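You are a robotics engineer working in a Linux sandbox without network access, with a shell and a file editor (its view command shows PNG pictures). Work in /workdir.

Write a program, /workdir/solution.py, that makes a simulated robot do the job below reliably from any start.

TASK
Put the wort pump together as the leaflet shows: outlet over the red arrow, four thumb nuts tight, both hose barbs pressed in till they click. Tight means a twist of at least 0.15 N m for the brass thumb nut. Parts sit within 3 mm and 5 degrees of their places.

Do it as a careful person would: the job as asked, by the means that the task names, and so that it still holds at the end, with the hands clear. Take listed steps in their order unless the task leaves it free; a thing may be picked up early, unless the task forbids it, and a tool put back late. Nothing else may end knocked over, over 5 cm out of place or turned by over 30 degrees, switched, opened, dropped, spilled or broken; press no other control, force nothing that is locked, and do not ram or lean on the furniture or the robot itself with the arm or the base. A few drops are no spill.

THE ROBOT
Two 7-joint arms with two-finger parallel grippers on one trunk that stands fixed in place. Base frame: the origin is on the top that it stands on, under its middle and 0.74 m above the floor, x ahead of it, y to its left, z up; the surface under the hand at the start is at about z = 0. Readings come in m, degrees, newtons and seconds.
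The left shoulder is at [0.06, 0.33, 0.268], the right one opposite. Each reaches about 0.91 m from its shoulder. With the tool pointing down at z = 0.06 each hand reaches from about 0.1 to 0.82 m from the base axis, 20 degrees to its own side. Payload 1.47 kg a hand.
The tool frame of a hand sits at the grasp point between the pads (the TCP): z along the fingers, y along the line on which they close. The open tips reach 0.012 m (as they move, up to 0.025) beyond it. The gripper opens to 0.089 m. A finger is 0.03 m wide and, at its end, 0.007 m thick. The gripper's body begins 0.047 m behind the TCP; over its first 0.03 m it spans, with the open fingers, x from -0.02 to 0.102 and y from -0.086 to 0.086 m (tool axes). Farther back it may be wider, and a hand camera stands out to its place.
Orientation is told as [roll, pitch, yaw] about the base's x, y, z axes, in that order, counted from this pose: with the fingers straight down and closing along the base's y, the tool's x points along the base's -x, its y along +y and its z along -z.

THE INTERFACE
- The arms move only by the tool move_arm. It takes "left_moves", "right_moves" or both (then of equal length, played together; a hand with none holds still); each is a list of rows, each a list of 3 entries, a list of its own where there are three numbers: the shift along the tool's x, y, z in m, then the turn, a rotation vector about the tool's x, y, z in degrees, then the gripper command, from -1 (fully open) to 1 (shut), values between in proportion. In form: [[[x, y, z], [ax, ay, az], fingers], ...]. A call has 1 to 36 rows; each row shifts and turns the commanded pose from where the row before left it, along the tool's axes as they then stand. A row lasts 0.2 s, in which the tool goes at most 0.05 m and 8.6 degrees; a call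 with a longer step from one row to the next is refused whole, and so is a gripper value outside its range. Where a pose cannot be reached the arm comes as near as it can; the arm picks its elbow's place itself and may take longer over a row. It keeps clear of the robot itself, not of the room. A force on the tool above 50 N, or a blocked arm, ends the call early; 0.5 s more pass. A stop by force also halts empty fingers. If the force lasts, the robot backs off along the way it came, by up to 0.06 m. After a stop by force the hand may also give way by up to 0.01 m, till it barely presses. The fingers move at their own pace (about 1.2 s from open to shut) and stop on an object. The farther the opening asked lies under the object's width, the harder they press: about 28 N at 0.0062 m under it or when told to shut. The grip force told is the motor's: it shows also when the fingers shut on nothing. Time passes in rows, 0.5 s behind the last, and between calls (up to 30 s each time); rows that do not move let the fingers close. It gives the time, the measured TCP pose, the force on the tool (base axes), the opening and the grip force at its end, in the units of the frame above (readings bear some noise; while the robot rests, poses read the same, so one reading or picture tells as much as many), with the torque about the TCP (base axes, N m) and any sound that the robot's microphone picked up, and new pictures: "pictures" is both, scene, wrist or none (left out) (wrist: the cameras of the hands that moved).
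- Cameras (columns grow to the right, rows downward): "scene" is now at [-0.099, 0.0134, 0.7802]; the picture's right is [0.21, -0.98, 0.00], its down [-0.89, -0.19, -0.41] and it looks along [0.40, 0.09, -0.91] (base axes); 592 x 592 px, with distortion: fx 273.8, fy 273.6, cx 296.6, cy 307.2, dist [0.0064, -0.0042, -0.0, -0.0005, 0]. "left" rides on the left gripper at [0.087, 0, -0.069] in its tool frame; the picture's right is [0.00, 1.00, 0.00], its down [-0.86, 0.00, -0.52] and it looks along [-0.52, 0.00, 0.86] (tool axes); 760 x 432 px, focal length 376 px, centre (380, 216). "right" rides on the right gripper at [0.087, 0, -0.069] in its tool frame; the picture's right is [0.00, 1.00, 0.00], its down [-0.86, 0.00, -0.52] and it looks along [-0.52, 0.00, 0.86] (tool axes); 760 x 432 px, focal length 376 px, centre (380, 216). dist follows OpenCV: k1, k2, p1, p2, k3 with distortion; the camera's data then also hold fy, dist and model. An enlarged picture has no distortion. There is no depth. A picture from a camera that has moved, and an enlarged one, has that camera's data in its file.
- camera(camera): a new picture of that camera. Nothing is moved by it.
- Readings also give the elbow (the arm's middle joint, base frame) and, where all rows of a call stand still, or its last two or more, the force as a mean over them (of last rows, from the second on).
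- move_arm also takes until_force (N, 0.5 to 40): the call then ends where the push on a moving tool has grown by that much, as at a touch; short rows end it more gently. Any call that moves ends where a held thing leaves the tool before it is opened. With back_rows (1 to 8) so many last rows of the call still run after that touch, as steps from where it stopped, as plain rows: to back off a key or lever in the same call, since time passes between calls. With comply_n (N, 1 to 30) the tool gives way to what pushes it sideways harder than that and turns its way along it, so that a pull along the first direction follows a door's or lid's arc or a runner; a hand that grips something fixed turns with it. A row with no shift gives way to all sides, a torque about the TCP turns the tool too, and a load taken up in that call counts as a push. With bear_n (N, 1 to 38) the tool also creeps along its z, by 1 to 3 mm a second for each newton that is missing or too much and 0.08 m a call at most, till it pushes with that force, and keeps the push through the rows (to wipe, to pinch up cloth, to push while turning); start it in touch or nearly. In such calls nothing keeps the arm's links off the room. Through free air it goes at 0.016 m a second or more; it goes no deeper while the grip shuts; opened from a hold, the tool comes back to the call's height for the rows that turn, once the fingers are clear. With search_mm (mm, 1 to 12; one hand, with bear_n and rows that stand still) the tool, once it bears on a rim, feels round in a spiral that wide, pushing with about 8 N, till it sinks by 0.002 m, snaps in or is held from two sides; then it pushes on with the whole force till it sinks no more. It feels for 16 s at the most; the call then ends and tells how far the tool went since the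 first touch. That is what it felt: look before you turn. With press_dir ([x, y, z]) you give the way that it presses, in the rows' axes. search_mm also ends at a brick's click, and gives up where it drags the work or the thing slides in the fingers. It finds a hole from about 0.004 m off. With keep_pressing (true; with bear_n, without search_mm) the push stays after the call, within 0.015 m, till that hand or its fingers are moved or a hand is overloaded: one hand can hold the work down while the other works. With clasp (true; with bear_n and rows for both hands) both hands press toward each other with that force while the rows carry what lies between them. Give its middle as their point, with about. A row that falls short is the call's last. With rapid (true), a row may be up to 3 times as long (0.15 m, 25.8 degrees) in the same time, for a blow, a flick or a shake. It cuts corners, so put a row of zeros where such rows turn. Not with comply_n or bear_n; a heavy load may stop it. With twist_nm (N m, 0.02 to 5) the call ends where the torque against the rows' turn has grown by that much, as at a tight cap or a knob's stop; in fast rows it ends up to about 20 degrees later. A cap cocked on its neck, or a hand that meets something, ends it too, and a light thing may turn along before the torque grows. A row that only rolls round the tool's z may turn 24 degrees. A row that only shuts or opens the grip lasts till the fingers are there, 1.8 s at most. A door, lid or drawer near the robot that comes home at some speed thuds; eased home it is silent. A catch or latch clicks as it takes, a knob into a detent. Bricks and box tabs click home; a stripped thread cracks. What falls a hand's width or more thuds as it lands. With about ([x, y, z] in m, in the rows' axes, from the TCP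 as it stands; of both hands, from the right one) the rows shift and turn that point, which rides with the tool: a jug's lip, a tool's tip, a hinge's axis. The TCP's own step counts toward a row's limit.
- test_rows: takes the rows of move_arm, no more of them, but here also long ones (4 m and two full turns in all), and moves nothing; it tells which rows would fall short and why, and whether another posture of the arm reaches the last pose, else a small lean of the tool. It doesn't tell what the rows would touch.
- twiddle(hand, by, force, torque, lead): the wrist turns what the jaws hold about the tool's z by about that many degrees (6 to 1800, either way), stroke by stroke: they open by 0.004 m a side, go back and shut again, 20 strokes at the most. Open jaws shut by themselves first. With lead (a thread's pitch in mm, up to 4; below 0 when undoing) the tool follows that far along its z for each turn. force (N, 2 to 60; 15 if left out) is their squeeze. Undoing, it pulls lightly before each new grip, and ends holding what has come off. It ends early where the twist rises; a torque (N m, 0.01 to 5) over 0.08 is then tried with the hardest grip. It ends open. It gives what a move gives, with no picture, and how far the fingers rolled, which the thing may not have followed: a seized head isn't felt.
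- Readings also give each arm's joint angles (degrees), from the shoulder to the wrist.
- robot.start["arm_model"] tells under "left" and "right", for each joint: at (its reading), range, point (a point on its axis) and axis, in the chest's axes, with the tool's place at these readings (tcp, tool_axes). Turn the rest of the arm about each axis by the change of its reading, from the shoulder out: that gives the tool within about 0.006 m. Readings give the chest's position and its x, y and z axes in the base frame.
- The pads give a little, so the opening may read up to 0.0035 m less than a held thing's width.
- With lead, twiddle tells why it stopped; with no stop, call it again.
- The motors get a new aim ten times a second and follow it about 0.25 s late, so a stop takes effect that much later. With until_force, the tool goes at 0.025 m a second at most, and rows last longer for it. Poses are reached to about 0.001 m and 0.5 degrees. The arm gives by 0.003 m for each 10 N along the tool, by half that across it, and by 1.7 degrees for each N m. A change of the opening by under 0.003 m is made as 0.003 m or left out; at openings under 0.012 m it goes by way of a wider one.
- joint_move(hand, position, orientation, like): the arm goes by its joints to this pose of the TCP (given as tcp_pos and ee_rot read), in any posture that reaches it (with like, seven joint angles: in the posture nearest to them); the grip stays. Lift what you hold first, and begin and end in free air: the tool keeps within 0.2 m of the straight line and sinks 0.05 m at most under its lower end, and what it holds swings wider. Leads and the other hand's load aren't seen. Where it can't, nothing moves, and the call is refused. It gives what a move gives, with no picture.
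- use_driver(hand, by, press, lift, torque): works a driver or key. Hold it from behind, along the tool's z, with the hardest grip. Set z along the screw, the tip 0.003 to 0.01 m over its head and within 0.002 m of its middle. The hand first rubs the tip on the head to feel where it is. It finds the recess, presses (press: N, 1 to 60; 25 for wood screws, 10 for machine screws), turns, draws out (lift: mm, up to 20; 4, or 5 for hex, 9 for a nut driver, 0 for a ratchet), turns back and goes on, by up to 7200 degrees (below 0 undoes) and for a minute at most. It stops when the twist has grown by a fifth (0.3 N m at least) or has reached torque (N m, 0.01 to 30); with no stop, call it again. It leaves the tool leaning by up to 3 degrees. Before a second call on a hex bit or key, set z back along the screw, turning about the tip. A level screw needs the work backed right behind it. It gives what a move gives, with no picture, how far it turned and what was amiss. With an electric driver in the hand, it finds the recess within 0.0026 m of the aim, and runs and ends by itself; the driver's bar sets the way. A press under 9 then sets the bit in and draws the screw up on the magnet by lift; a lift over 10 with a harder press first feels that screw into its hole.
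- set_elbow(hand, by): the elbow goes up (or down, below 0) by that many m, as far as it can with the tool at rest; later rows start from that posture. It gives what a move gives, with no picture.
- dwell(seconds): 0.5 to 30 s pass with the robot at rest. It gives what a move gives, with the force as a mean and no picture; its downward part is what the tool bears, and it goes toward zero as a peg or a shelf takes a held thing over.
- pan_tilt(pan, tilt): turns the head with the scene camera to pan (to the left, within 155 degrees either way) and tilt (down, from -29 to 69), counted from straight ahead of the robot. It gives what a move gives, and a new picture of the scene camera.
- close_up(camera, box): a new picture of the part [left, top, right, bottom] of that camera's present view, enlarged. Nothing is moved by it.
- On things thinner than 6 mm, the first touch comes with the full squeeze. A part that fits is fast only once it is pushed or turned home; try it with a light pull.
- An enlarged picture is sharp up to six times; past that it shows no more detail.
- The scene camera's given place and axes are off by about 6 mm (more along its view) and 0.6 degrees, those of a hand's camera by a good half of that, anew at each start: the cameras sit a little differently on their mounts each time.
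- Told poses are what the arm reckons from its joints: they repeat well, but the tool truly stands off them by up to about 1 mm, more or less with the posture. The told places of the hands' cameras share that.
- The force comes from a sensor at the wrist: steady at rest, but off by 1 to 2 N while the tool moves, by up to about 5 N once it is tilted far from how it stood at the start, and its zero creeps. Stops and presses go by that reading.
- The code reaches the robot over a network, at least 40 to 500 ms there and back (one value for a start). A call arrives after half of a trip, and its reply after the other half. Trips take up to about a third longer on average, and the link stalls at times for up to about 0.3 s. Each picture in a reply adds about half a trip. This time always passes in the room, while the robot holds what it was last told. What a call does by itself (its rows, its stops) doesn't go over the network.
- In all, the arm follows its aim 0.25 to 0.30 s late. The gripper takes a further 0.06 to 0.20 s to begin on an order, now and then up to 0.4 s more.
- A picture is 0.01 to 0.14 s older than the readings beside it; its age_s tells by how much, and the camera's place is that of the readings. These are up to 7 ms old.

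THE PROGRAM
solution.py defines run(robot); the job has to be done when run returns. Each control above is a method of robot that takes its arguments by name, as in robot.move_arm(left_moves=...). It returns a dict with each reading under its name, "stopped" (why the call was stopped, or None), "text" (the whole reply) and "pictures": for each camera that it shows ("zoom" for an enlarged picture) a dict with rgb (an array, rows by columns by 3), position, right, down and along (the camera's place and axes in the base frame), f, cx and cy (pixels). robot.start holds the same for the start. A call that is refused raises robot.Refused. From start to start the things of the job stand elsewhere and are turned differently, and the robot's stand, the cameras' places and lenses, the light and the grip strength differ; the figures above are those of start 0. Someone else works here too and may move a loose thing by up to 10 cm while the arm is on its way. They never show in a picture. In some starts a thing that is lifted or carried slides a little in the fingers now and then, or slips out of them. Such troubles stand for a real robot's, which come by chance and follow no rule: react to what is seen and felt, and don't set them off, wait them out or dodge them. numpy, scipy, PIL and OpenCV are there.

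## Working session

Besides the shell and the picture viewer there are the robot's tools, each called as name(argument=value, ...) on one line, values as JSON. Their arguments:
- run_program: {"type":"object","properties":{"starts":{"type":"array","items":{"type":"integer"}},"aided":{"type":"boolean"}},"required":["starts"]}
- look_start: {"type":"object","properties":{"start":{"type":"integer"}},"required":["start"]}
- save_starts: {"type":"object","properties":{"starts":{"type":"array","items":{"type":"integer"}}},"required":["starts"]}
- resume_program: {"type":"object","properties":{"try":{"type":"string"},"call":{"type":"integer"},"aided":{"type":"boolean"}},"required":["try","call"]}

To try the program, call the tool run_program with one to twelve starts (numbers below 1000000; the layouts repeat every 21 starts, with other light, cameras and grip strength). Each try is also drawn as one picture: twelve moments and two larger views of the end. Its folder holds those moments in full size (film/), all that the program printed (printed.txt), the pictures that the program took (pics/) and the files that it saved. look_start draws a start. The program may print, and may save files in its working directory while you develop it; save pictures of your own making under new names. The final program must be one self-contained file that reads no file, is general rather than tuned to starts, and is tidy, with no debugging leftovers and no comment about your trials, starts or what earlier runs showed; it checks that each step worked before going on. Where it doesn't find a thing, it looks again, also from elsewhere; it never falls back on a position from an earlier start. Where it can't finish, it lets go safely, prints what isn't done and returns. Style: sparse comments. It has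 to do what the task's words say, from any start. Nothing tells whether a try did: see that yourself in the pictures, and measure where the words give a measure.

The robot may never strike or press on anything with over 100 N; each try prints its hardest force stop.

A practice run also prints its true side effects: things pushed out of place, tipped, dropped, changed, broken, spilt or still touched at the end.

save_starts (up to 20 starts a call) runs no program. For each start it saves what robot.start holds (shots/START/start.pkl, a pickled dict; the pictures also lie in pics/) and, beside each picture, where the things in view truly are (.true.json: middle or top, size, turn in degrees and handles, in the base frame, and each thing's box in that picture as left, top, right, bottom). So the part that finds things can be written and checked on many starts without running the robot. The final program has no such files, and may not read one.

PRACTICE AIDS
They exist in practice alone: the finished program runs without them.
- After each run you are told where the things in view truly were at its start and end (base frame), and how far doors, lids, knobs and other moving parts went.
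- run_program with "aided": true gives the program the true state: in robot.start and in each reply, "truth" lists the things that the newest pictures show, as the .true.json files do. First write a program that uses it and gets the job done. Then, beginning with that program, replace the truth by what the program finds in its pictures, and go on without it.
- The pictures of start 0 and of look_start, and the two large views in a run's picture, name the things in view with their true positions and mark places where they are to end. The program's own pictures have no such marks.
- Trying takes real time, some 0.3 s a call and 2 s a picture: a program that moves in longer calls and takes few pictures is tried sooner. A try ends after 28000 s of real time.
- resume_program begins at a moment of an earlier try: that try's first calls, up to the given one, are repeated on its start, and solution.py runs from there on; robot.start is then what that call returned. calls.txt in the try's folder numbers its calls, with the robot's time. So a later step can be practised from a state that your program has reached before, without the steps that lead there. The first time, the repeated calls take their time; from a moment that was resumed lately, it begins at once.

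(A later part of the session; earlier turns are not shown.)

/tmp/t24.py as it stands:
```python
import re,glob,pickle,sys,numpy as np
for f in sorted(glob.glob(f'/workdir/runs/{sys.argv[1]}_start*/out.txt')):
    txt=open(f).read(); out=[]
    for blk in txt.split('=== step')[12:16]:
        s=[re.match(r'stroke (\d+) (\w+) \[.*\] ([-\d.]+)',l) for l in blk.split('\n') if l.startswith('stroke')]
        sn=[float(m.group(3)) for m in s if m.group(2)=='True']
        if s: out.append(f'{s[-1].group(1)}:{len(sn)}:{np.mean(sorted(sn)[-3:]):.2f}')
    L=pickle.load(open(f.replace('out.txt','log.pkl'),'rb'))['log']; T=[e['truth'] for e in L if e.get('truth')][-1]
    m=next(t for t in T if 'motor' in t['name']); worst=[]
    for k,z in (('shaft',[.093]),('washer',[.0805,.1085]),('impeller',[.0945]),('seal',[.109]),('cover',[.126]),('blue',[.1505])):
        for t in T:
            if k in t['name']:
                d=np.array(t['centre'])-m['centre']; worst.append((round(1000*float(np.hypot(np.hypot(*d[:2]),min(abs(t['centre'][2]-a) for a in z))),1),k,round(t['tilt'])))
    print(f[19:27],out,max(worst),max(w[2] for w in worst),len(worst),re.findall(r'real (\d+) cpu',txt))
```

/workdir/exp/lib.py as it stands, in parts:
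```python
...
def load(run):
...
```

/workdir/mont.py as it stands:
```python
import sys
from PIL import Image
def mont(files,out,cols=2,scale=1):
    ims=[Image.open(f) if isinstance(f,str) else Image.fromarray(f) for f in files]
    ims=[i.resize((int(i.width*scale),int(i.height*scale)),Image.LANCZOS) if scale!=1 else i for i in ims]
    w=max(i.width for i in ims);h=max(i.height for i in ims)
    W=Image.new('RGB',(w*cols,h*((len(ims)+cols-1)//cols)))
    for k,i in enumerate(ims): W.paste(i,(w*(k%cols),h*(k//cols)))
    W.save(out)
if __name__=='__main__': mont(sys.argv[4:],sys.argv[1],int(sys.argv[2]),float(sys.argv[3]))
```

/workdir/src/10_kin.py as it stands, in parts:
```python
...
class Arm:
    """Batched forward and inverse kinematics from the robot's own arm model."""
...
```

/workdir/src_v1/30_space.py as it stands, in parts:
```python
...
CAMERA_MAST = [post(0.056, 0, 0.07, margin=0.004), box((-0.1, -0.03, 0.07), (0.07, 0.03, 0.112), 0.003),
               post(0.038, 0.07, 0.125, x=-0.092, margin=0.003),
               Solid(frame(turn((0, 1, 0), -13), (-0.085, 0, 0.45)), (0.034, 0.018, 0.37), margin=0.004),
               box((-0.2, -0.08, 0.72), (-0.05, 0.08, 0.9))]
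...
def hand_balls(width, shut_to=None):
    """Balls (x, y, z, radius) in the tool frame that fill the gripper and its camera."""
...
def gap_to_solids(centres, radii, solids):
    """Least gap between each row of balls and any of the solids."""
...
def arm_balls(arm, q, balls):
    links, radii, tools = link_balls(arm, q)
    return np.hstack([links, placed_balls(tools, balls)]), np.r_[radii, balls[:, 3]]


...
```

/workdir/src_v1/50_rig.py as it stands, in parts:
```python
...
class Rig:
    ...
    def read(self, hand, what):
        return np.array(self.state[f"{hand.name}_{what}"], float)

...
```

```bash
cd /workdir; cat src/60_world.py
```

```text
# ---------------------------------------------------------------- what lies where

LABEL = np.array([(x, y, 0.008) for x in np.linspace(0.048, 0.07, 8) for y in np.linspace(-0.02, 0.02, 12)])
BOARD_SLOTS = np.array([(-0.04, -0.031, 0.039), (0.07, 0, 0.038), (0.07, -0.055, 0.038), (0.07, 0.055, 0.028)])


def level(T, z=0.0):
    return frame(yawed(heading(T[:3, 0])), (T[0, 3], T[1, 3], z))


class World(Rig):
    """Keeps track of the parts."""

    def __init__(self, robot):
        super().__init__(robot)
        self.motor = self.board = None
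        self.arrow_seen = self.stale = False
        self.barren = []
        self.doubt = 0.03

    @property
    def fitted(self):
        return [part for part in self.parts if part.seat is not None and part is not self.motor]

    @property
    def perched(self):
        """The loose parts that lie on the pump."""
        return [part for part in self.parts if part.seat is None and part.bottom > 0.05]

    def wanted(self, kind):
        return COUNTS[kind] - sum(part.kind == kind for part in self.fitted)

    def loose(self, kind):
        return sorted((p for p in self.parts if p.kind == kind and p.seat is None), key=lambda p: -p.score)

    def around(self, part, margin=0.0):
        return [solid for other in self.parts if other is not part for solid in other.solids(margin)]

    def move_motor(self, T):
        for part in [self.motor] + self.fitted:
            part.T = T @ part.seat

    def note(self, view, hand=None):
        """Take in the loose parts that a view shows, and forget those that it shows to be gone."""
        known = [self.motor, self.board] + self.fitted
        seen = detect(view, [kind for kind in COUNTS if self.wanted(kind)], self.bench, known, self.fallen)
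        view = view.behind(s for p in known for s in p.solids(0.003))
        for part in seen:
            part.score *= 1.3 if hand else 1
            part.doubtful = part.kind in self.fallen
        for old in [p for p in self.parts if p not in known]:
            twin = min(seen, key=lambda p: np.linalg.norm(p.middle - old.middle), default=None)
            same = twin and twin.kind == old.kind
            near = max(0.025, 0.7 * max(2 * old.shape.radius, old.shape.height)) if same else 0.014
            if twin and np.linalg.norm(twin.middle - old.middle) < near:
                seen.remove(twin)
                if old.located or twin.score < (0.6 if hand else 1) * old.score:
                    continue
                if same and abs(twin.tilt - old.tilt) > 20:
                    twin.T = shifted(old.T, (twin.middle - old.middle) * (1, 1, 0))
                old.kind, old.shape, old.T, old.score = twin.kind, twin.shape, twin.T, twin.score
            elif (hand and view.contains(view.project(old.middle), 40) and view.outline(old.shape, old.T)[3] > 0.9
                  and align(view, old.shape, old.T, 0.012)[0] < LOOKS[old.kind][2] and not old.located):
                self.miss(old)
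        self.parts += seen
        for kind in COUNTS:
            ranked = self.loose(kind)
            self.parts = [p for p in self.parts if p not in ranked[self.wanted(kind):]
                          or p.located or p.score > 0.7 * ranked[0].score]
        self.unseen &= ~view.shows(self.spots, 25)
        self.orient_board()
        return view

    def orient_board(self):
        """The parts in the board tell which way round it lies."""
        middles = np.array([[part.middle] for part in self.parts])
        self.board.T = max((self.board.T @ frame(yawed(yaw)) for yaw in (0, 180)),
                           key=lambda T: (np.linalg.norm(middles - apply(T, BOARD_SLOTS), axis=2) < 0.012).sum())

    # ---- with the head's camera

    def find_large(self, whole, kind):
        pixels = [p for mask in colour_masks(whole)[LOOKS[kind][0]] for p in blobs_of(whole, mask, 0.05)]
        for spot in [s for s in whole.hit(np.reshape(pixels, (-1, 2)), 0.03) if on_bench(self.bench, s)][:3]:
            found = detect(self.look_from_head(whole, spot, 0.42), [kind], self.bench)
            if found:
                return found[0]
        return None

    def overview(self, swivel=0):
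        """Fold the arms away and take a picture of the bench with the head's camera."""
        self.park_both()
        pan = heading(apply(self.bench, (-0.45, 0, 0)) - self.robot.start["pictures"]["scene"]["position"])
        return View(self.call("pan_tilt", pan=pan + swivel, tilt=60)["pictures"]["scene"], self.head_mount)

    def scan(self, whole):
        return [self.note(self.look_from_head(whole, apply(self.bench, (x, y, 0)), 0.5))
                for x in (-0.22, -0.62) for y in (0.36, 0, -0.36)]

    def survey(self):
        """Find the room, the motor and the board, set the cameras right by them, and then find the parts."""
        self.parts, self.clutter, self.head_mount, self.arrow_seen = [], 0.15, np.eye(4), False
        self.map_room(View(self.robot.start["pictures"]["scene"]), 0.015)
        whole = self.overview(self.random.uniform(-15, 15) if self.variety else 0)
        self.map_room(whole, 0.015)
        self.motor, self.board = self.find_large(whole, "motor"), self.find_large(whole, "board")
        if not (self.motor and self.board):
            raise Setback("the motor or the parts board is not to be seen")
        self.motor.seat, self.parts, self.clutter = np.eye(4), [self.motor, self.board], 0.06
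        seen = self.landmarks()
        self.calibrate(min(self.hands, key=lambda hand: self.random.normal(0, self.variety)
                           + abs(np.linalg.norm(hand.arm.base - self.motor.T[:3, 3]) - 0.42)))
        self.calibrate_head(whole, seen if self.measure_board() else seen[:1])
        whole = self.overview()
        self.map_room(whole, 0.0)
        self.find_board(whole)
        grid = np.mgrid[-BENCH[0] + 0.02:-0.02:0.025, -BENCH[1] / 2 + 0.02:BENCH[1] / 2:0.025, 0.012:1]
        spots = apply(self.bench, grid.reshape(3, -1).T)
        room = gap_to_solids(spots[:, None], np.zeros(1), self.room + CAMERA_MAST + self.motor.solids())
        self.spots = spots[(room > 0.005) & np.all([np.linalg.norm(spots - h.arm.base, axis=1) > 0.07
                                                    for h in self.hands], 0)]
        self.spots[self.board.solids()[0].distance(self.spots) < 0, 2] += BOARD_TOP
        self.unseen = np.ones(len(self.spots), bool)
        self.scan(whole)
        self.clutter, self.stale = 0.025, False

    def landmarks(self):
        return np.array([apply(self.motor.T, (0, 0, 0.06)), apply(self.board.T, (0, 0, BOARD_TOP))])

    def calibrate_head(self, whole, seen):
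        """Find how the head's camera sits on its mount, from where it saw the landmarks."""
        spread = np.array([0.006, 0.006, 0.01, 0.6, 0.6, 0.6])

        def misses(x):
            truly = apply(inverse(whole.T @ nudged(np.eye(4), x * spread)), self.landmarks()[:len(seen)])
            pixels = whole.centre + whole.f * truly[:, :2] / truly[:, 2:]
            return np.r_[2 * (pixels - whole.project(seen)).ravel(), x]

        x = least_squares(misses, np.zeros(6)).x
        dbg("head", (seen - self.landmarks()[:len(seen)]).round(3).tolist(), x.round(1), misses(x)[:-6].round(1))
        self.head_mount = nudged(np.eye(4), x * spread)

    def find_board(self, whole):
        board = self.find_large(whole, "board")
        dbg("board again", board and (board.middle - self.board.middle).round(3))
        if board and np.linalg.norm(board.middle - self.board.middle) > 0.008:
            self.parts = [p for p in self.parts
                          if p is self.board or self.board.solids()[0].distance(p.middle * (1, 1, 0)) > 0]
            self.board.T = board.T @ frame(yawed(180 * (angle_between(board.T, self.board.T) > 90)))

    def resurvey(self):
        """Look over the bench again, since something is not where it was."""
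        whole = self.overview(self.random.uniform(-8, 8))
        view, stack = self.look_from_head(whole, self.motor.middle, 0.42), Stack(self.fitted)
        match, T = max((align(view, stack, level(self.motor.T) @ frame(yawed(yaw)), 0.13)
                        for yaw in range(-42, 43, 6)), key=lambda trial: trial[0])
        T = fit(view, stack, T, yaw_spread(self.motor.shape, T), reach=0.004)[1]
        dbg("resurvey", round(match, 2), (T - self.motor.T)[:3, 3].round(3), round(angle_between(T, self.motor.T), 1))
        if match > 0.25 and (np.linalg.norm((T - self.motor.T)[:3, 3]) > 0.012 or angle_between(T, self.motor.T) > 4):
            self.move_motor(T)
        self.find_board(whole)
        self.stale, self.doubt = False, 0.03
        return self.scan(whole)

    # ---- with the hands' cameras

    def calibrate(self, hand):
        """Find how the hand's camera sits on its mount, from views of the motor from several sides."""
        target, stack = apply(self.motor.T, (0, 0, 0.075)), Stack(self.fitted)
        hand.mount, hand.calibrated = np.eye(4), False
        viewpoints = self.viewpoints(hand, target, 0.25, (0, 30), self.motor.halo())
        if len(viewpoints[0]) < 4:
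            raise Setback(f"the {hand.name} camera cannot look at the motor")
        views = self.views_around(hand, target, 0.21, viewpoints, 4)
        guesses = [self.match_pump(view, 0.04, np.linspace(-0.021, 0.021, 15)) for view in views]
        base = level(np.mean(guesses, 0))

        def motor(x):
            return nudged(base, x[6:])

        def place(x):
            return [v.T @ inverse(nudged(np.eye(4), x[:6])) @ inverse(v.T) @ motor(x) for v in views]

        spread = np.array([0.004, 0.004, 0.007, 0.4, 0.4, 0.4, 0.01, 0.01, 0.0004, 0.05, 0.05, 2])
        corners = box((-0.05, -0.05, 0.01), (0.05, 0.05, 0.11)).corners()
        start = least_squares(lambda x: np.r_[np.concatenate(
            [(apply(T, corners) - apply(G, corners)).ravel() / 0.001 for T, G in zip(place(x * spread), guesses)]), x],
            np.zeros(12)).x * spread
        x, share = adjust(stack, views, place, spread, (5, 4, 3, 2.5, 2, 2), start=start)
        dbg("calibrated", hand.name, round(share, 2), (x[:6] * [1000, 1000, 1000, 1, 1, 1]).round(2), motor(x)[:3, 3].round(4))
        if share < 0.52 - self.variety:
            raise Setback(f"the {hand.name} camera's views of the motor do not agree")
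        hand.mount = nudged(np.eye(4), x[:6])
        self.move_motor(motor(x))
        if not self.arrow_seen:
            self.find_arrow(views, place(x))
        hand.calibrated = True

    def find_arrow(self, views, frames):
        """Turn the motor's frame so that its x points to the red label."""
        red = np.zeros(2)
        for view, T in zip(views, frames):
            mask = colour_masks(view)["red"][0]
            for side in (0, 1):
                pixels = view.project(apply(T, LABEL @ yawed(180 * side)))
                u, v = np.round(pixels[view.contains(pixels)]).astype(int).T
                red[side] += mask[v, u].sum()
        if red.max() < 15 + 4 * red.min():
            raise Setback("the red arrow is not to be seen")
        self.arrow_seen = True
        self.move_motor(self.motor.T @ frame(yawed(180 * np.argmax(red))))

    def match_pump(self, view, reach, heights=(0,)):
        """The motor's frame as this view shows it."""
        stack = Stack(self.fitted)
        view = view.behind(solid for part in self.perched for solid in part.solids())
        trials = [(match, *fit(view, stack, T, (0.003, 0.003, 0.002, 0.25, 0.25, 1.5), reach=0.002))
                  for match, T in (align(view, stack, level(self.motor.T, z), reach) for z in heights)]
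        match, share, T = max(trials, key=lambda trial: trial[1])
        dbg("pump", round(match, 2), round(share, 2), ((T - self.motor.T)[:3, 3] * 1000).round(1), round(angle_between(T, self.motor.T), 2))
        keep(view, stack, T, "pump")
        if share < (0.3 if match > 0.2 else 0.45):
            self.stale = True
            raise Setback("the pump is not where it was")
        return T

    def face(self, target, distance, leans, points):
        """Aim the better placed hand's camera at a target, so that most of the points show. Gives that hand."""
        options = []
        for hand in self.hands:
            merits, postures, _ = self.viewpoints(hand, target, distance, leans, points)
            options += [(merits[k] + 0.6 * hand.calibrated, hand, postures[k]) for k in np.argsort(-merits)[:1]]
        for _, hand, q in sorted(options, key=lambda option: -option[0]):
            with suppress(NoWay):
                self.travel(hand, q)
                return hand
        return None

    def measure_board(self):
        """Find the board closely, and tell whether that worked."""
        board = self.board
        hand = self.face(board.middle, 0.3, (15, 30), board.halo())
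        if hand:
            view = self.look(hand).behind(self.motor.solids())
            share, T = fit(view, board.shape, align(view, board.shape, board.T, 0.045)[1],
                           yaw_spread(board.shape, board.T), reach=0.006)
            dbg("board", hand.name, round(share, 2), T[:3, 3].round(4))
            keep(view, board.shape, T, "board")
            if share > 0.3:
                board.T = T
        return hand and share > 0.3

    def inspect(self, target):
        """Look at the bench around a point."""
        near = self.spots[np.linalg.norm((self.spots - target)[:, :2], axis=1) < 0.12]
        unseen = self.spots[self.unseen & (np.linalg.norm((self.spots - target)[:, :2], axis=1) < 0.12)]
        hand = self.face(target, 0.3, (0, 15, 30, 50), np.vstack([[target] * 20, near[::4], unseen]))
        return [self.note(self.look(hand), hand)] if hand else []

    def circle(self, part, distance, span, count):
        """Enlarged pictures of a part from several sides."""
        options = [(hand, self.viewpoints(hand, part.middle, distance, (-15, 0, 15, 50), part.halo()))
                   for hand in self.hands]
        hand, viewpoints = max(options, key=lambda option: len(option[1][0]) * (1 + option[0].calibrated))
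        if len(viewpoints[0]) < 2:
            return []
        if not hand.calibrated:
            self.calibrate(hand)
        return self.views_around(hand, part.middle, span, viewpoints, count)

    def locate(self, part):
        """Find how a part lies, however that is; tell whether it is there at all."""
        size = part.shape.size
        views = [view.behind(self.around(part)) for view in self.circle(part, 0.14 + 0.8 * size, 1.2 * size + 0.05, 3)]
        T = triangulate(views, part.kind, part.middle) if views else None
        if T is None:
            return False
        part.T, part.score, part.doubtful, part.located = T, 1.2, False, True
        return not any(other.kind == part.kind and np.linalg.norm(other.middle - part.middle) < 0.011
                       for other in self.parts if other is not part)

    # ---- searching

    def settle_doubts(self, kind):
        for part in [part for part in self.loose(kind) if part.doubtful]:
            if not self.locate(part):
                part.score *= 0.7
                if part.score < 0.42 or self.variety < 0.12:
                    self.miss(part)
            part.doubtful, part.located = False, True

    def follow_up(self, kind, views, near, count):
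        """Look closely at whatever in the views may be a fallen part of this kind, till that many are known."""
        self.settle_doubts(kind)
        places = [place for view in views if kind in self.fallen and self.count(kind) < count
                  for place in traces_of(view, kind, self.bench, self.parts)]
        tries = 0
        for place in sorted(places, key=lambda place: np.linalg.norm(place - near)):
            fresh = all(np.linalg.norm(place - other) > 0.025 for other in self.barren)
            if fresh and tries < 3 and self.count(kind) < count:
                part, tries = Part(kind, posed(kind, np.eye(3), place)), tries + 1
                dbg("trace", kind, place.round(3))
                if self.locate(part):
                    self.parts.append(part)
                else:
                    self.barren.append(place)

    def search(self, kind):
        """Look for a part of this kind that has gone astray, and on till at least one loose one is known."""
        self.settle_doubts(kind)
        near, count = self.astray.get(kind, (self.motor.middle, 0))
        looks = [lambda: self.inspect(near * (1, 1, 0) + 0.012 * UP), self.resurvey,
                 lambda: self.circle(self.motor, 0.25, 0.24, 3)]
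        for look in looks:
            if self.count(kind) < count:
                self.follow_up(kind, look(), near, count)
        self.astray.pop(kind, None)
        while self.unseen.any() and not self.loose(kind):
            spots = self.spots[self.unseen]
            crowd = (np.linalg.norm(spots[:, None] - spots, axis=2) < 0.08).sum(1)
            target = spots[np.argmax(0.005 * crowd * (not count) - np.linalg.norm(spots - near, axis=1))]
            dbg("inspect", kind, target.round(2), self.unseen.sum())
            self.unseen &= np.linalg.norm(self.spots - target, axis=1) > 0.04
            self.follow_up(kind, self.inspect(target), near, self.count(kind) + 1)
        if not self.loose(kind):
            self.unseen, self.barren = np.linalg.norm(self.spots - near, axis=1) < 0.4 + 4 * self.variety, []
            self.fallen.add(kind)
            self.astray[kind] = near, self.count(kind) + 1
            raise Setback(f"no {kind} is to be seen")
```

```bash
cd /workdir/runs/039_start196; for i in 478_right 480_zoom 489_zoom 494_zoom 499_zoom 501_right 516_zoom 520_zoom 523_zoom 526_zoom 529_zoom 531_zoom 534_zoom 536_zoom 538_zoom 552_right 615_right 617_right 619_right 627_left 630_left 638_left 642_zoom 645_zoom 648_zoom 651_zoom 653_zoom 657_zoom 667_left 677_right 698_zoom 701_zoom 705_zoom 709_right 711_zoom 728_zoom; do python -c "
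import json;d=json.load(open('pics/$i.json'));print('$i',d['position'],d['along'],d['right'])"; done; python /workdir/mont.py /tmp/m.png 5 0.42 pics/{478_right,480_zoom,489_zoom,494_zoom,499_zoom,501_right,516_zoom,520_zoom,523_zoom,526_zoom,529_zoom,531_zoom,534_zoom,536_zoom,538_zoom,642_zoom,645_zoom,648_zoom,651_zoom,653_zoom,657_zoom,667_left,677_right,698_zoom,701_zoom}.png
```

```text
478_right [-0.0354, -0.204, 0.1678] [0.0044, 0.5167, -0.8562] [-1.0, 0.003, -0.0034]
480_zoom [-0.0352, -0.2039, 0.1678] [0.0031, 0.5172, -0.8559] [-1.0, 0.0041, -0.0012]
489_zoom [-0.0365, -0.2003, 0.1499] [0.0031, 0.5165, -0.8563] [-1.0, 0.004, -0.0013]
494_zoom [-0.1101, -0.0715, 0.1501] [0.4468, -0.2629, -0.8551] [0.5017, 0.8651, -0.0038]
499_zoom [0.0041, -0.0906, 0.167] [-0.2424, -0.1434, -0.9595] [0.5015, -0.8652, 0.0026]
501_right [-0.0301, -0.1125, 0.3119] [-0.0221, -0.0082, -0.9997] [0.2592, -0.9658, 0.0021]
516_zoom [0.0963, -0.0808, 0.2107] [-0.3235, 0.0006, -0.9462] [0.0014, 1.0, 0.0002]
520_zoom [-0.103, -0.1559, 0.1579] [0.6263, 0.36, -0.6915] [-0.4998, 0.8662, -0.0018]
523_zoom [-0.0307, -0.1152, 0.2105] [0.2827, 0.1643, -0.945] [0.5003, -0.8659, -0.0009]
526_zoom [0.3766, 0.1235, 0.3016] [-0.3097, -0.0811, -0.9473] [-0.2586, 0.966, 0.0018]
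529_zoom [0.1241, 0.0567, 0.2385] [0.6974, 0.1859, -0.6922] [-0.2569, 0.9665, 0.0008]
531_zoom [0.4284, 0.1042, 0.279] [-0.516, -0.0027, -0.8566] [0.0001, -1.0, 0.003]
534_zoom [0.1654, 0.0248, 0.138] [0.5121, -0.5111, -0.6903] [0.7061, 0.7081, -0.0005]
536_zoom [0.2925, -0.1337, 0.1655] [-0.2544, 0.4466, -0.8578] [-0.8679, -0.4968, -0.0012]
538_zoom [0.353, -0.0009, 0.1387] [-0.6237, -0.3579, -0.6948] [0.4982, -0.8671, -0.0005]
552_right [0.1176, 0.229, 0.1878] [-0.1102, 0.106, -0.9882] [0.7067, 0.7075, -0.0029]
615_right [0.3163, 0.0887, 0.2695] [-0.3645, -0.3623, -0.8578] [0.7046, -0.7096, 0.0002]
617_right [0.2483, 0.1492, 0.2689] [-0.2579, -0.449, -0.8555] [0.8654, -0.5011, 0.0021]
619_right [0.3516, 0.0553, 0.2689] [-0.3635, -0.3652, -0.8569] [0.708, -0.7062, 0.0007]
627_left [0.726, 0.1836, 0.2952] [-0.083, -0.3121, -0.9465] [-0.9658, 0.2595, -0.0009]
630_left [0.031, 0.4692, 0.2955] [0.2828, -0.1619, -0.9454] [-0.5009, -0.8655, -0.0017]
638_left [-0.1435, 0.0792, 0.295] [0.2828, -0.1636, -0.9451] [-0.4986, -0.8669, 0.0008]
642_zoom [0.1134, 0.0635, 0.1711] [0.1958, -0.1977, -0.9605] [0.7084, 0.7058, -0.0009]
645_zoom [0.1758, 0.1454, 0.1266] [-0.1844, -0.6957, -0.6943] [0.9662, -0.2578, 0.0018]
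648_zoom [0.2056, -0.0299, 0.154] [-0.3606, 0.3644, -0.8586] [-0.7082, -0.706, -0.0023]
651_zoom [0.0769, -0.0909, 0.2212] [-0.321, -0.0036, -0.9471] [-0.0025, 1.0, -0.003]
653_zoom [0.1559, -0.1307, 0.167] [-0.6974, 0.1827, -0.693] [-0.2578, -0.9662, 0.0048]
657_zoom [-0.0569, -0.1085, 0.2213] [0.3143, 0.0804, -0.946] [0.2535, -0.9674, 0.0021]
667_left [0.3451, -0.223, 0.2954] [0.3147, -0.0799, -0.9459] [-0.2564, -0.9666, -0.0037]
677_right [-0.1913, -0.0059, 0.297] [0.3227, -0.0046, -0.9465] [-0.0014, -1.0, 0.0045]
698_zoom [-0.2379, -0.1059, 0.1545] [0.6955, 0.1841, -0.6946] [-0.2581, 0.9662, -0.0023]
701_zoom [0.0403, -0.1434, 0.1536] [-0.626, 0.3607, -0.6914] [-0.5018, -0.865, 0.003]
705_zoom [-0.1594, -0.0678, 0.2077] [0.3256, -0.0032, -0.9455] [-0.0037, -1.0, 0.0021]
709_right [-0.1547, -0.1808, 0.1246] [0.402, 0.7255, -0.5587] [-0.8754, 0.4833, -0.0023]
711_zoom [-0.1549, -0.181, 0.1246] [0.4021, 0.726, -0.5579] [-0.8755, 0.4831, -0.0024]
728_zoom [0.3316, 0.2073, 0.2631] [0.1022, -0.8225, -0.5596] [0.9923, 0.124, -0.0012]
```

View /tmp/m.png

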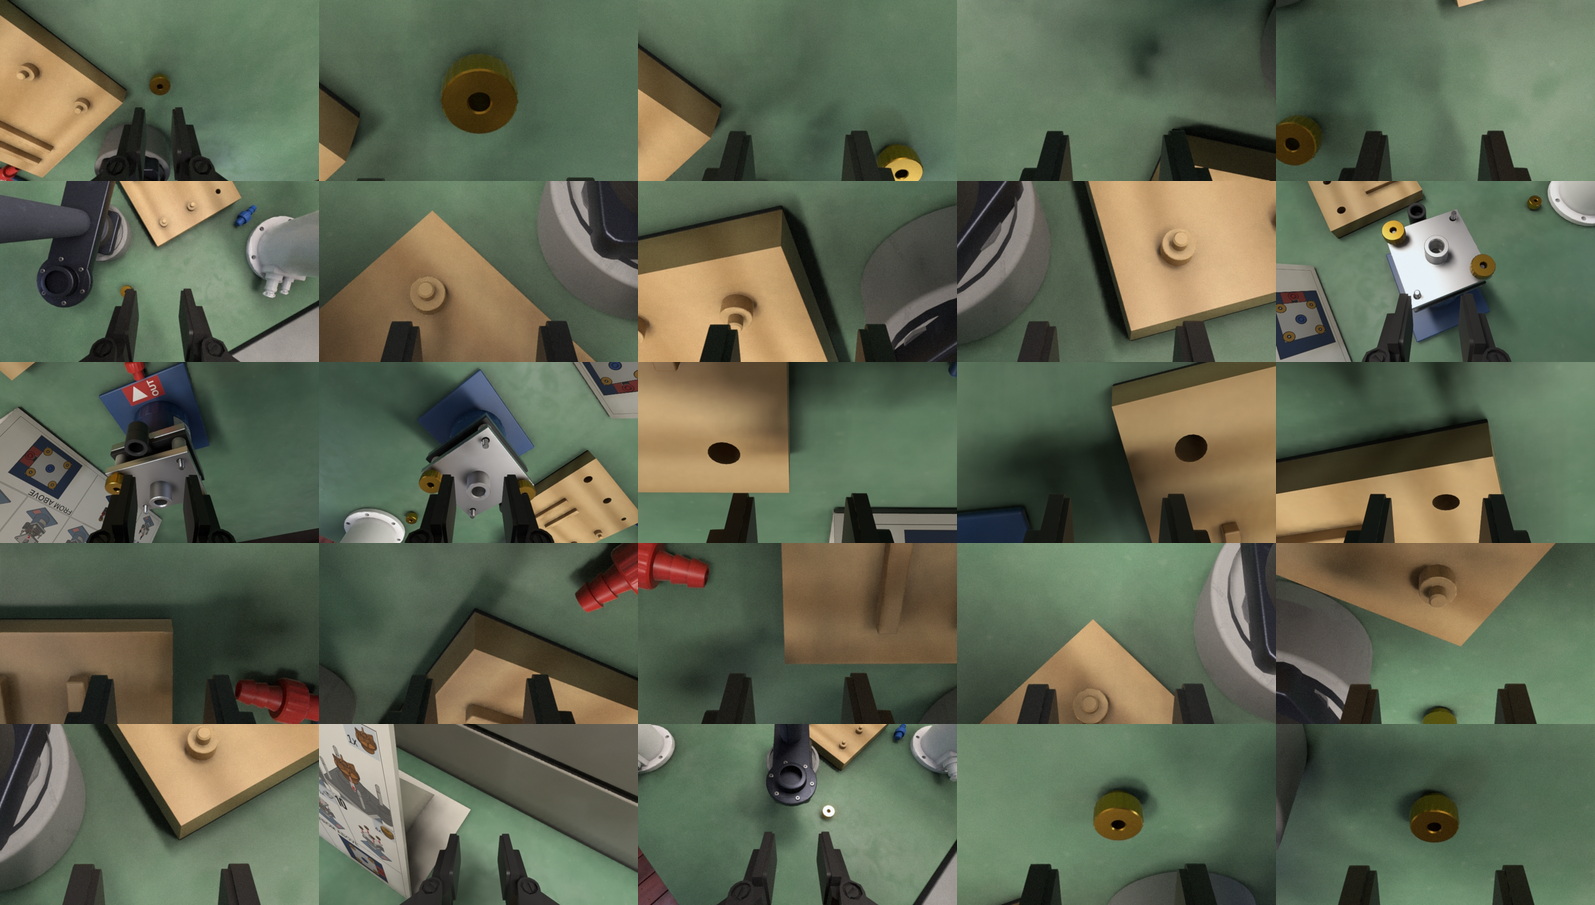

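```bash
cd /workdir; cat > solution.py <<'E'
import pickle
def run(robot):
    print(robot.start["text"])
    pickle.dump({k: v for k, v in robot.start.items() if k != "pictures"}, open("start.pkl", "wb"))
    robot.camera(camera="scene")
    robot.camera(camera="right")
E
```

```text
(no output)
```

resume_program(try="039_start196", call=493, aided=true)

```text
start 196: the program ran to its end; ended at 860 s after 2 calls; force stops 0; side effects: none; picture: runs/041_start196/film.png
truly, at the start (base frame, m): pump motor middle [0.297, 0.105, 0.065], turned -142.0 degrees; pump housing middle [0.441, 0.212, 0.025], turned 169.0 degrees; ceramic shaft middle [0.124, -0.18, 0.028], turned -135.0 degrees; thrust washer middle [0.085, -0.141, 0.039], turned -135.0 degrees; impeller middle [0.561, 0.252, 0.012], turned -148.0 degrees; thrust washer middle [0.046, -0.103, 0.039], turned -135.0 degrees; housing seal middle [0.141, -0.042, 0.039], turned -135.0 degrees; pump cover middle [0.51, 0.367, 0.014], turned -73.0 degrees; stud sleeve middle [0.203, 0.196, 0.009], turned 145.0 degrees; stud sleeve middle [0.309, 0.472, 0.009], turned 35.0 degrees; stud sleeve middle [0.233, 0.347, 0.009], turned 8.0 degrees; stud sleeve middle [0.331, 0.343, 0.009], turned 89.0 degrees; brass thumb nut middle [0.413, 0.076, 0.008], turned 127.0 degrees; brass thumb nut middle [0.26, -0.132, 0.008], turned -52.0 degrees; brass thumb nut middle [0.103, 0.241, 0.008], turned 114.0 degrees; brass thumb nut middle [-0.036, -0.115, 0.008], turned 88.0 degrees
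truly, at the end (base frame, m): pump motor middle [0.297, 0.104, 0.065], turned -143.0 degrees; pump housing middle [0.286, 0.096, 0.091], turned -143.0 degrees; impeller middle [0.297, 0.106, 0.094], turned -140.0 degrees; pump cover middle [0.298, 0.104, 0.126], turned -143.0 degrees; stud sleeve middle [0.25, 0.111, 0.103], turned -77.0 degrees; stud sleeve middle [0.304, 0.151, 0.103], turned 96.0 degrees; brass thumb nut middle [0.29, 0.057, 0.128], turned 85.0 degrees; brass thumb nut middle [0.303, 0.152, 0.128], turned 6.0 degrees; brass thumb nut middle [0.103, 0.241, 0.008], turned 114.0 degrees; brass thumb nut middle [-0.092, -0.067, 0.008], turned 95.0 degrees; blue hose barb middle [0.103, -0.246, 0.011], turned -30.0 degrees; red hose barb middle [0.213, 0.049, 0.011], turned -149.0 degrees; pump parts board middle [0.134, -0.092, 0.021], turned -135.0 degrees
clock: 859.6
left_tcp_pos: [0.0596, 0.129, 0.4553]
left_ee_rot: [-0.1, 0.0, 161.3]
left_wrist_force: [0.8, 0.0, 0.1]
left_wrist_torque: [0.01, 0.12, 0.0]
left_width: 0.0316
left_finger_force: 0.1
left_joint angles: [94.0, -45.0, -1.7, 115.0, -1.3, 110.1, 73.7]
left_elbow: [0.0731, 0.5001, 0.5119]
right_tcp_pos: [-0.0325, -0.1162, 0.0993]
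right_ee_rot: [-0.4, 50.1, -150.2]
right_wrist_force: [0.1, -0.1, 0.1]
right_wrist_torque: [0.04, 0.04, 0.03]
right_width: 0.032
right_finger_force: 0.0
right_joint angles: [146.3, -12.4, 5.2, 162.0, -43.8, 68.6, 152.0]
right_elbow: [0.0669, -0.341, 0.5649]
chest position: [0.0, -0.0, 0.268]
chest axes: [[1.0, 0.0, 0.0], [0.0, 1.0, 0.0], [0.0, 0.0, 1.0]]
head pan, tilt: [13.2, 60.1]
```

```bash
cd /workdir; cp final_v1.py solution.py
```

```text
(no output)
```

```bash
cd /workdir
cat > /tmp/t30.py <<'E'
exec(open('/workdir/exp/lib.py').read())
import glob,pickle
rows=[]
for f in sorted(glob.glob('/workdir/runs/0[34][0-9]_*/log.pkl')):
    if int(f.split('/')[-2][:3])<33: continue
    try: L=pickle.load(open(f,'rb'))
    except Exception: continue
    st=L['start']; log=L['log']
    if 'arm_model' not in st: continue
    arms={h:Arm(st['arm_model'][h],np.array(st['chest position'])) for h in('left','right')}
    for i,e in enumerate(log):
        if e['control']=='joint_move' and i:
            h=e['kw']['hand']; q0=np.array(log[i-1]['state'][h+'_joint angles']); q1=np.array(e['state'][h+'_joint angles']); like=np.array(e['kw']['like'])
            b=hand_balls(e['state'][h+'_width'])
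            def mg(a,c):
                cen,r=arm_balls(arms[h],np.linspace(a,c,30),b); return gap_to_solids(cen[:,4:],r[4:],CAMERA_MAST).min()
            dt=e['state']['clock']-log[i-1]['state']['clock']
            rows.append((f.split('/')[-2],i+1,h,np.abs(q1-like).max(),mg(q0,like),mg(q0,q1),np.abs(q1-q0).max(),dt,e['state'].get('stopped')))
d=np.array([r[3] for r in rows]); print(len(d),np.percentile(d,[50,90,99,99.9,100]).round(1))
for r in sorted(rows,key=lambda r:-r[3])[:12]: print(r[0],r[1],r[2],*np.round(r[3:8],3),r[8])
print()
for r in sorted(rows,key=lambda r:r[5])[:25]: print(r[0],r[1],r[2],*np.round(r[3:8],3),r[8])
E
python /tmp/t30.py; grep -l "passed its limit" runs/*/out.txt | while read f; do echo $f; grep "passed its limit" $f | grep -v SETBACK | cut -c1-200 | head -2; done
```

```text
4982 [  1.4   5.   13.   29.4 126.9]
038_start159 660 left 126.87 0.085 0.161 89.7 21.2 None
038_start164 370 left 62.4 0.121 0.121 0.1 1.7 stopped (right hand): the held thing left the tool; the commanded pose is now the measured one
038_start159 625 right 61.375 0.054 0.121 56.1 1.9 None
038_start159 599 left 49.5 0.159 0.175 63.2 2.8 None
038_start159 593 left 35.302 0.031 0.007 23.1 1.4 None
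038_start159 731 left 29.249 0.063 0.063 38.6 1.5 None
038_start159 1062 left 26.67 0.187 0.187 130.2 14.6 None
036_start148 466 left 23.526 0.098 0.098 0.1 1.5 None
036_start150 221 right 22.254 0.183 0.19 101.6 2.9 None
038_start162 319 left 22.0 0.191 0.191 0.2 1.6 None
038_start162 317 left 20.968 0.191 0.191 0.1 1.5 None
033_start141 338 left 20.6 0.191 0.191 0.1 1.2 None

038_start159 574 right 1.355 -0.0 -0.0 44.1 2.4 None
038_start159 593 left 35.302 0.031 0.007 23.1 1.4 None
036_start153 480 right 5.299 0.008 0.007 28.0 1.5 None
038_start159 663 left 6.27 0.007 0.008 52.3 1.8 None
038_start159 573 right 18.128 0.009 0.009 42.1 2.4 None
033_start138 516 right 5.6 0.012 0.012 39.3 1.9 None
038_start159 110 right 2.166 0.009 0.012 50.5 1.8 None
038_start159 555 right 7.454 0.014 0.013 23.4 1.2 None
036_start148 454 left 2.0 0.013 0.013 37.9 1.8 None
033_start120 273 left 6.3 0.015 0.014 35.3 1.8 None
038_start172 553 right 1.4 0.015 0.015 7.3 1.4 None
038_start159 826 right 0.3 0.015 0.015 76.1 2.2 None
038_start159 828 right 0.636 0.015 0.015 16.3 2.0 None
033_start106 128 right 0.5 0.015 0.015 71.7 3.5 None
033_start141 280 left 6.304 0.015 0.015 35.2 1.5 None
035_start120 201 right 2.5 0.017 0.016 15.2 1.3 None
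038_start159 600 left 1.5 0.017 0.016 42.0 2.4 None
035_start120 204 right 1.464 0.016 0.016 21.8 1.7 None
040_start217 130 right 2.3 0.016 0.016 49.7 2.2 None
040_start175 132 right 2.3 0.017 0.017 53.1 2.0 None
040_start188 646 right 4.3 0.018 0.018 5.0 0.9 None
038_start168 78 right 0.537 0.018 0.018 8.4 1.3 None
036_start148 162 left 6.2 0.018 0.018 44.5 4.3 None
036_start147 80 right 1.4 0.018 0.018 22.6 1.2 None
038_start166 382 left 1.6 0.018 0.019 6.6 1.0 None
runs/029_start123/out.txt
   367 move_ r t603.7 r1313 [0.259, 0.1004, 0.141] [-0.6, -0.7, -32.5] F [-1.6, 2.3, 3.3] w 0.0136 27.9  right joints allow a turn about the tool's z of: [260.0, -90.0] / stopped in row 5 (right hand)
```

```bash
cd /workdir; python /tmp/t24.py 040 2>&1 | cut -c1-260 | head -40; cat runs/039_start188/printed.txt; python - <<'E'
import re
c=[l.split() for l in open('/workdir/runs/039_start188/calls.txt')]
t=[float(x[1]) for x in c]
for i,x in enumerate(c):
    if x[3]=='test_rows':
        j=i+1
        while j<len(c) and c[j][3]=='move_arm': j+=1
        print(i+1,x[1],j-i-1,' '.join('%.1f'%(t[k]-t[k-1]) for k in range(i+1,j)))
E
```

```text
tart175/ ['2218:7:0.20', '2189:10:0.21', '2208:6:0.23', '2197:6:0.21'] (1.5, 'washer', 0) 0 6 ['3187']
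tart188/ ['2199:3:0.10', '2201:10:0.20', '2208:6:0.22', '2204:7:0.23'] (1.5, 'impeller', 0) 0 6 ['2581']
tart196/ ['2210:6:0.22', '2202:10:0.22', '2206:5:0.22', '2189:4:0.25'] (1.5, 'washer', 0) 0 6 ['2664']
tart217/ ['2209:5:0.20', '2189:9:0.19', '2198:5:0.17', '2186:3:0.11'] (1.1, 'washer', 0) 0 6 ['2886']
Trying again: the cover has left the left hand.
Trying again: the nut turns without getting tight.
The pump is assembled.
366 534.0 24 1.3 3.2 4.3 2.7 4.3 2.7 4.2 2.8 4.2 2.8 4.6 2.8 4.8 2.8 4.6 2.4 2.0 4.4 2.7 0.8 1.0 1.0 1.6 0.8
417 638.3 31 1.2 2.8 4.4 2.8 4.4 2.8 4.2 2.8 4.3 2.8 4.2 2.8 4.2 2.8 4.7 2.4 2.0 4.2 2.5 0.8 0.8 0.8 0.8 0.8 0.8 0.8 0.9 0.9 1.2 1.6 0.8
480 763.4 29 1.1 3.3 5.0 3.3 4.8 3.2 5.4 4.4 5.5 4.8 4.8 4.0 4.9 4.0 5.5 3.6 2.0 5.2 9.2 5.3 10.4 5.2 8.4 5.0 3.5 1.0 1.6 0.8 1.5
514 896.5 11 1.2 0.9 0.8 0.8 0.9 1.0 0.8 0.8 1.0 1.6 0.8
557 957.2 24 1.2 2.8 4.8 2.8 5.1 3.7 4.6 2.8 4.8 2.8 4.8 2.8 4.8 2.8 4.8 2.4 2.0 4.2 2.4 1.0 0.8 1.2 1.6 0.8
```

```bash
cd /workdir; cat /tmp/t24.py; grep -n "stroke\|=== \|RETEST" runs/040_start188/out.txt | grep -v False | sed -n '/step 11/,$p' | cut -c1-100 | head -60; echo; grep -n "stroke\|=== \|RETEST" runs/040_start217/out.txt | grep -v False | sed -n '/step 13/,$p' | cut -c1-100
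```

```text
import re,glob,pickle,sys,numpy as np
for f in sorted(glob.glob(f'/workdir/runs/{sys.argv[1]}_start*/out.txt')):
    txt=open(f).read(); out=[]
    for blk in txt.split('=== step')[12:16]:
        s=[re.match(r'stroke (\d+) (\w+) \[.*\] ([-\d.]+)',l) for l in blk.split('\n') if l.startswith('stroke')]
        sn=[float(m.group(3)) for m in s if m.group(2)=='True']
        if s: out.append(f'{s[-1].group(1)}:{len(sn)}:{np.mean(sorted(sn)[-3:]):.2f}')
    L=pickle.load(open(f.replace('out.txt','log.pkl'),'rb'))['log']; T=[e['truth'] for e in L if e.get('truth')][-1]
    m=next(t for t in T if 'motor' in t['name']); worst=[]
    for k,z in (('shaft',[.093]),('washer',[.0805,.1085]),('impeller',[.0945]),('seal',[.109]),('cover',[.126]),('blue',[.1505])):
        for t in T:
            if k in t['name']:
                d=np.array(t['centre'])-m['centre']; worst.append((round(1000*float(np.hypot(np.hypot(*d[:2]),min(abs(t['centre'][2]-a) for a in z))),1),k,round(t['tilt'])))
    print(f[19:27],out,max(worst),max(w[2] for w in worst),len(worst),re.findall(r'real (\d+) cpu',txt))
476:=== step 11 nut real 855
543:stroke 2186 True [-0.4 -0.1  0.3] -0.11
545:stroke 2193 True [ 0.3 -0.1  0.1] 0.16
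547:stroke 2199 True [ 0.1 -0.5  0. ] 0.26
552:=== step 12 nut real 1195
619:stroke 2147 True [0.2 0.2 0.1] -0.09
621:stroke 2153 True [ 0.1 -0.6 -0.3] 0.16
623:stroke 2159 True [ 0.1 -0.4 -0.3] 0.09
625:stroke 2165 True [ 0.2 -0.1  0.1] 0.17
627:stroke 2171 True [ 0.7  0.5 -0.1] 0.21
629:stroke 2177 True [0.2 0.3 0.1] 0.18
631:stroke 2183 True [ 0.5 -0.1 -0.1] 0.2
633:stroke 2189 True [ 0.5 -0.2  0. ] 0.08
635:stroke 2195 True [0.  0.3 0. ] 0.01
637:stroke 2201 True [ 0.6  0.  -0.1] 0.2
642:=== step 13 nut real 1544
710:stroke 2178 True [0. 2. 0.] -0.06
712:stroke 2184 True [ 0.9  2.6 -0.1] 0.08
714:stroke 2190 True [-0.4  0.2  0.3] 0.11
716:stroke 2196 True [ 0.4 -0.3  0. ] 0.16
718:stroke 2202 True [0.4 0.  0.1] 0.24
720:stroke 2208 True [ 0.9 -0.2 -0.1] 0.25
725:=== step 14 nut real 1919
792:stroke 2168 True [ 0.4 -0.2 -0.1] -0.08
794:stroke 2174 True [ 0.3 -0.2 -0.1] 0.15
796:stroke 2180 True [ 1.  -0.1 -0.3] 0.1
798:stroke 2186 True [ 0.4 -0.7  0.1] 0.02
800:stroke 2192 True [ 0.3 -0.7  0.2] 0.18
802:stroke 2198 True [ 2.8  0.6 -0.4] 0.21
804:stroke 2204 True [ 2.6  0.7 -0.1] 0.31
809:=== step 15 blue barb real 2231
881:=== step 16 red barb real 2406

606:=== step 13 nut real 1637
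679:stroke 2174 True [ 0.8 -0.6  0.7] -0.1
681:stroke 2180 True [0.4 0.2 0.8] 0.06
683:stroke 2186 True [ 0.3 -0.3  0.9] 0.1
685:stroke 2192 True [ 0.6 -0.1  0.5] 0.17
687:stroke 2198 True [ 0.5 -0.2  0.4] 0.25
692:=== step 14 nut real 2062
778:stroke 2174 True [0.3 1.2 0.1] -0.13
780:stroke 2180 True [-0.2  0.2 -0.1] 0.21
782:stroke 2186 True [ 0.4  0.3 -0.1] 0.26
787:=== step 15 blue barb real 2470
861:=== step 16 red barb real 2712
```

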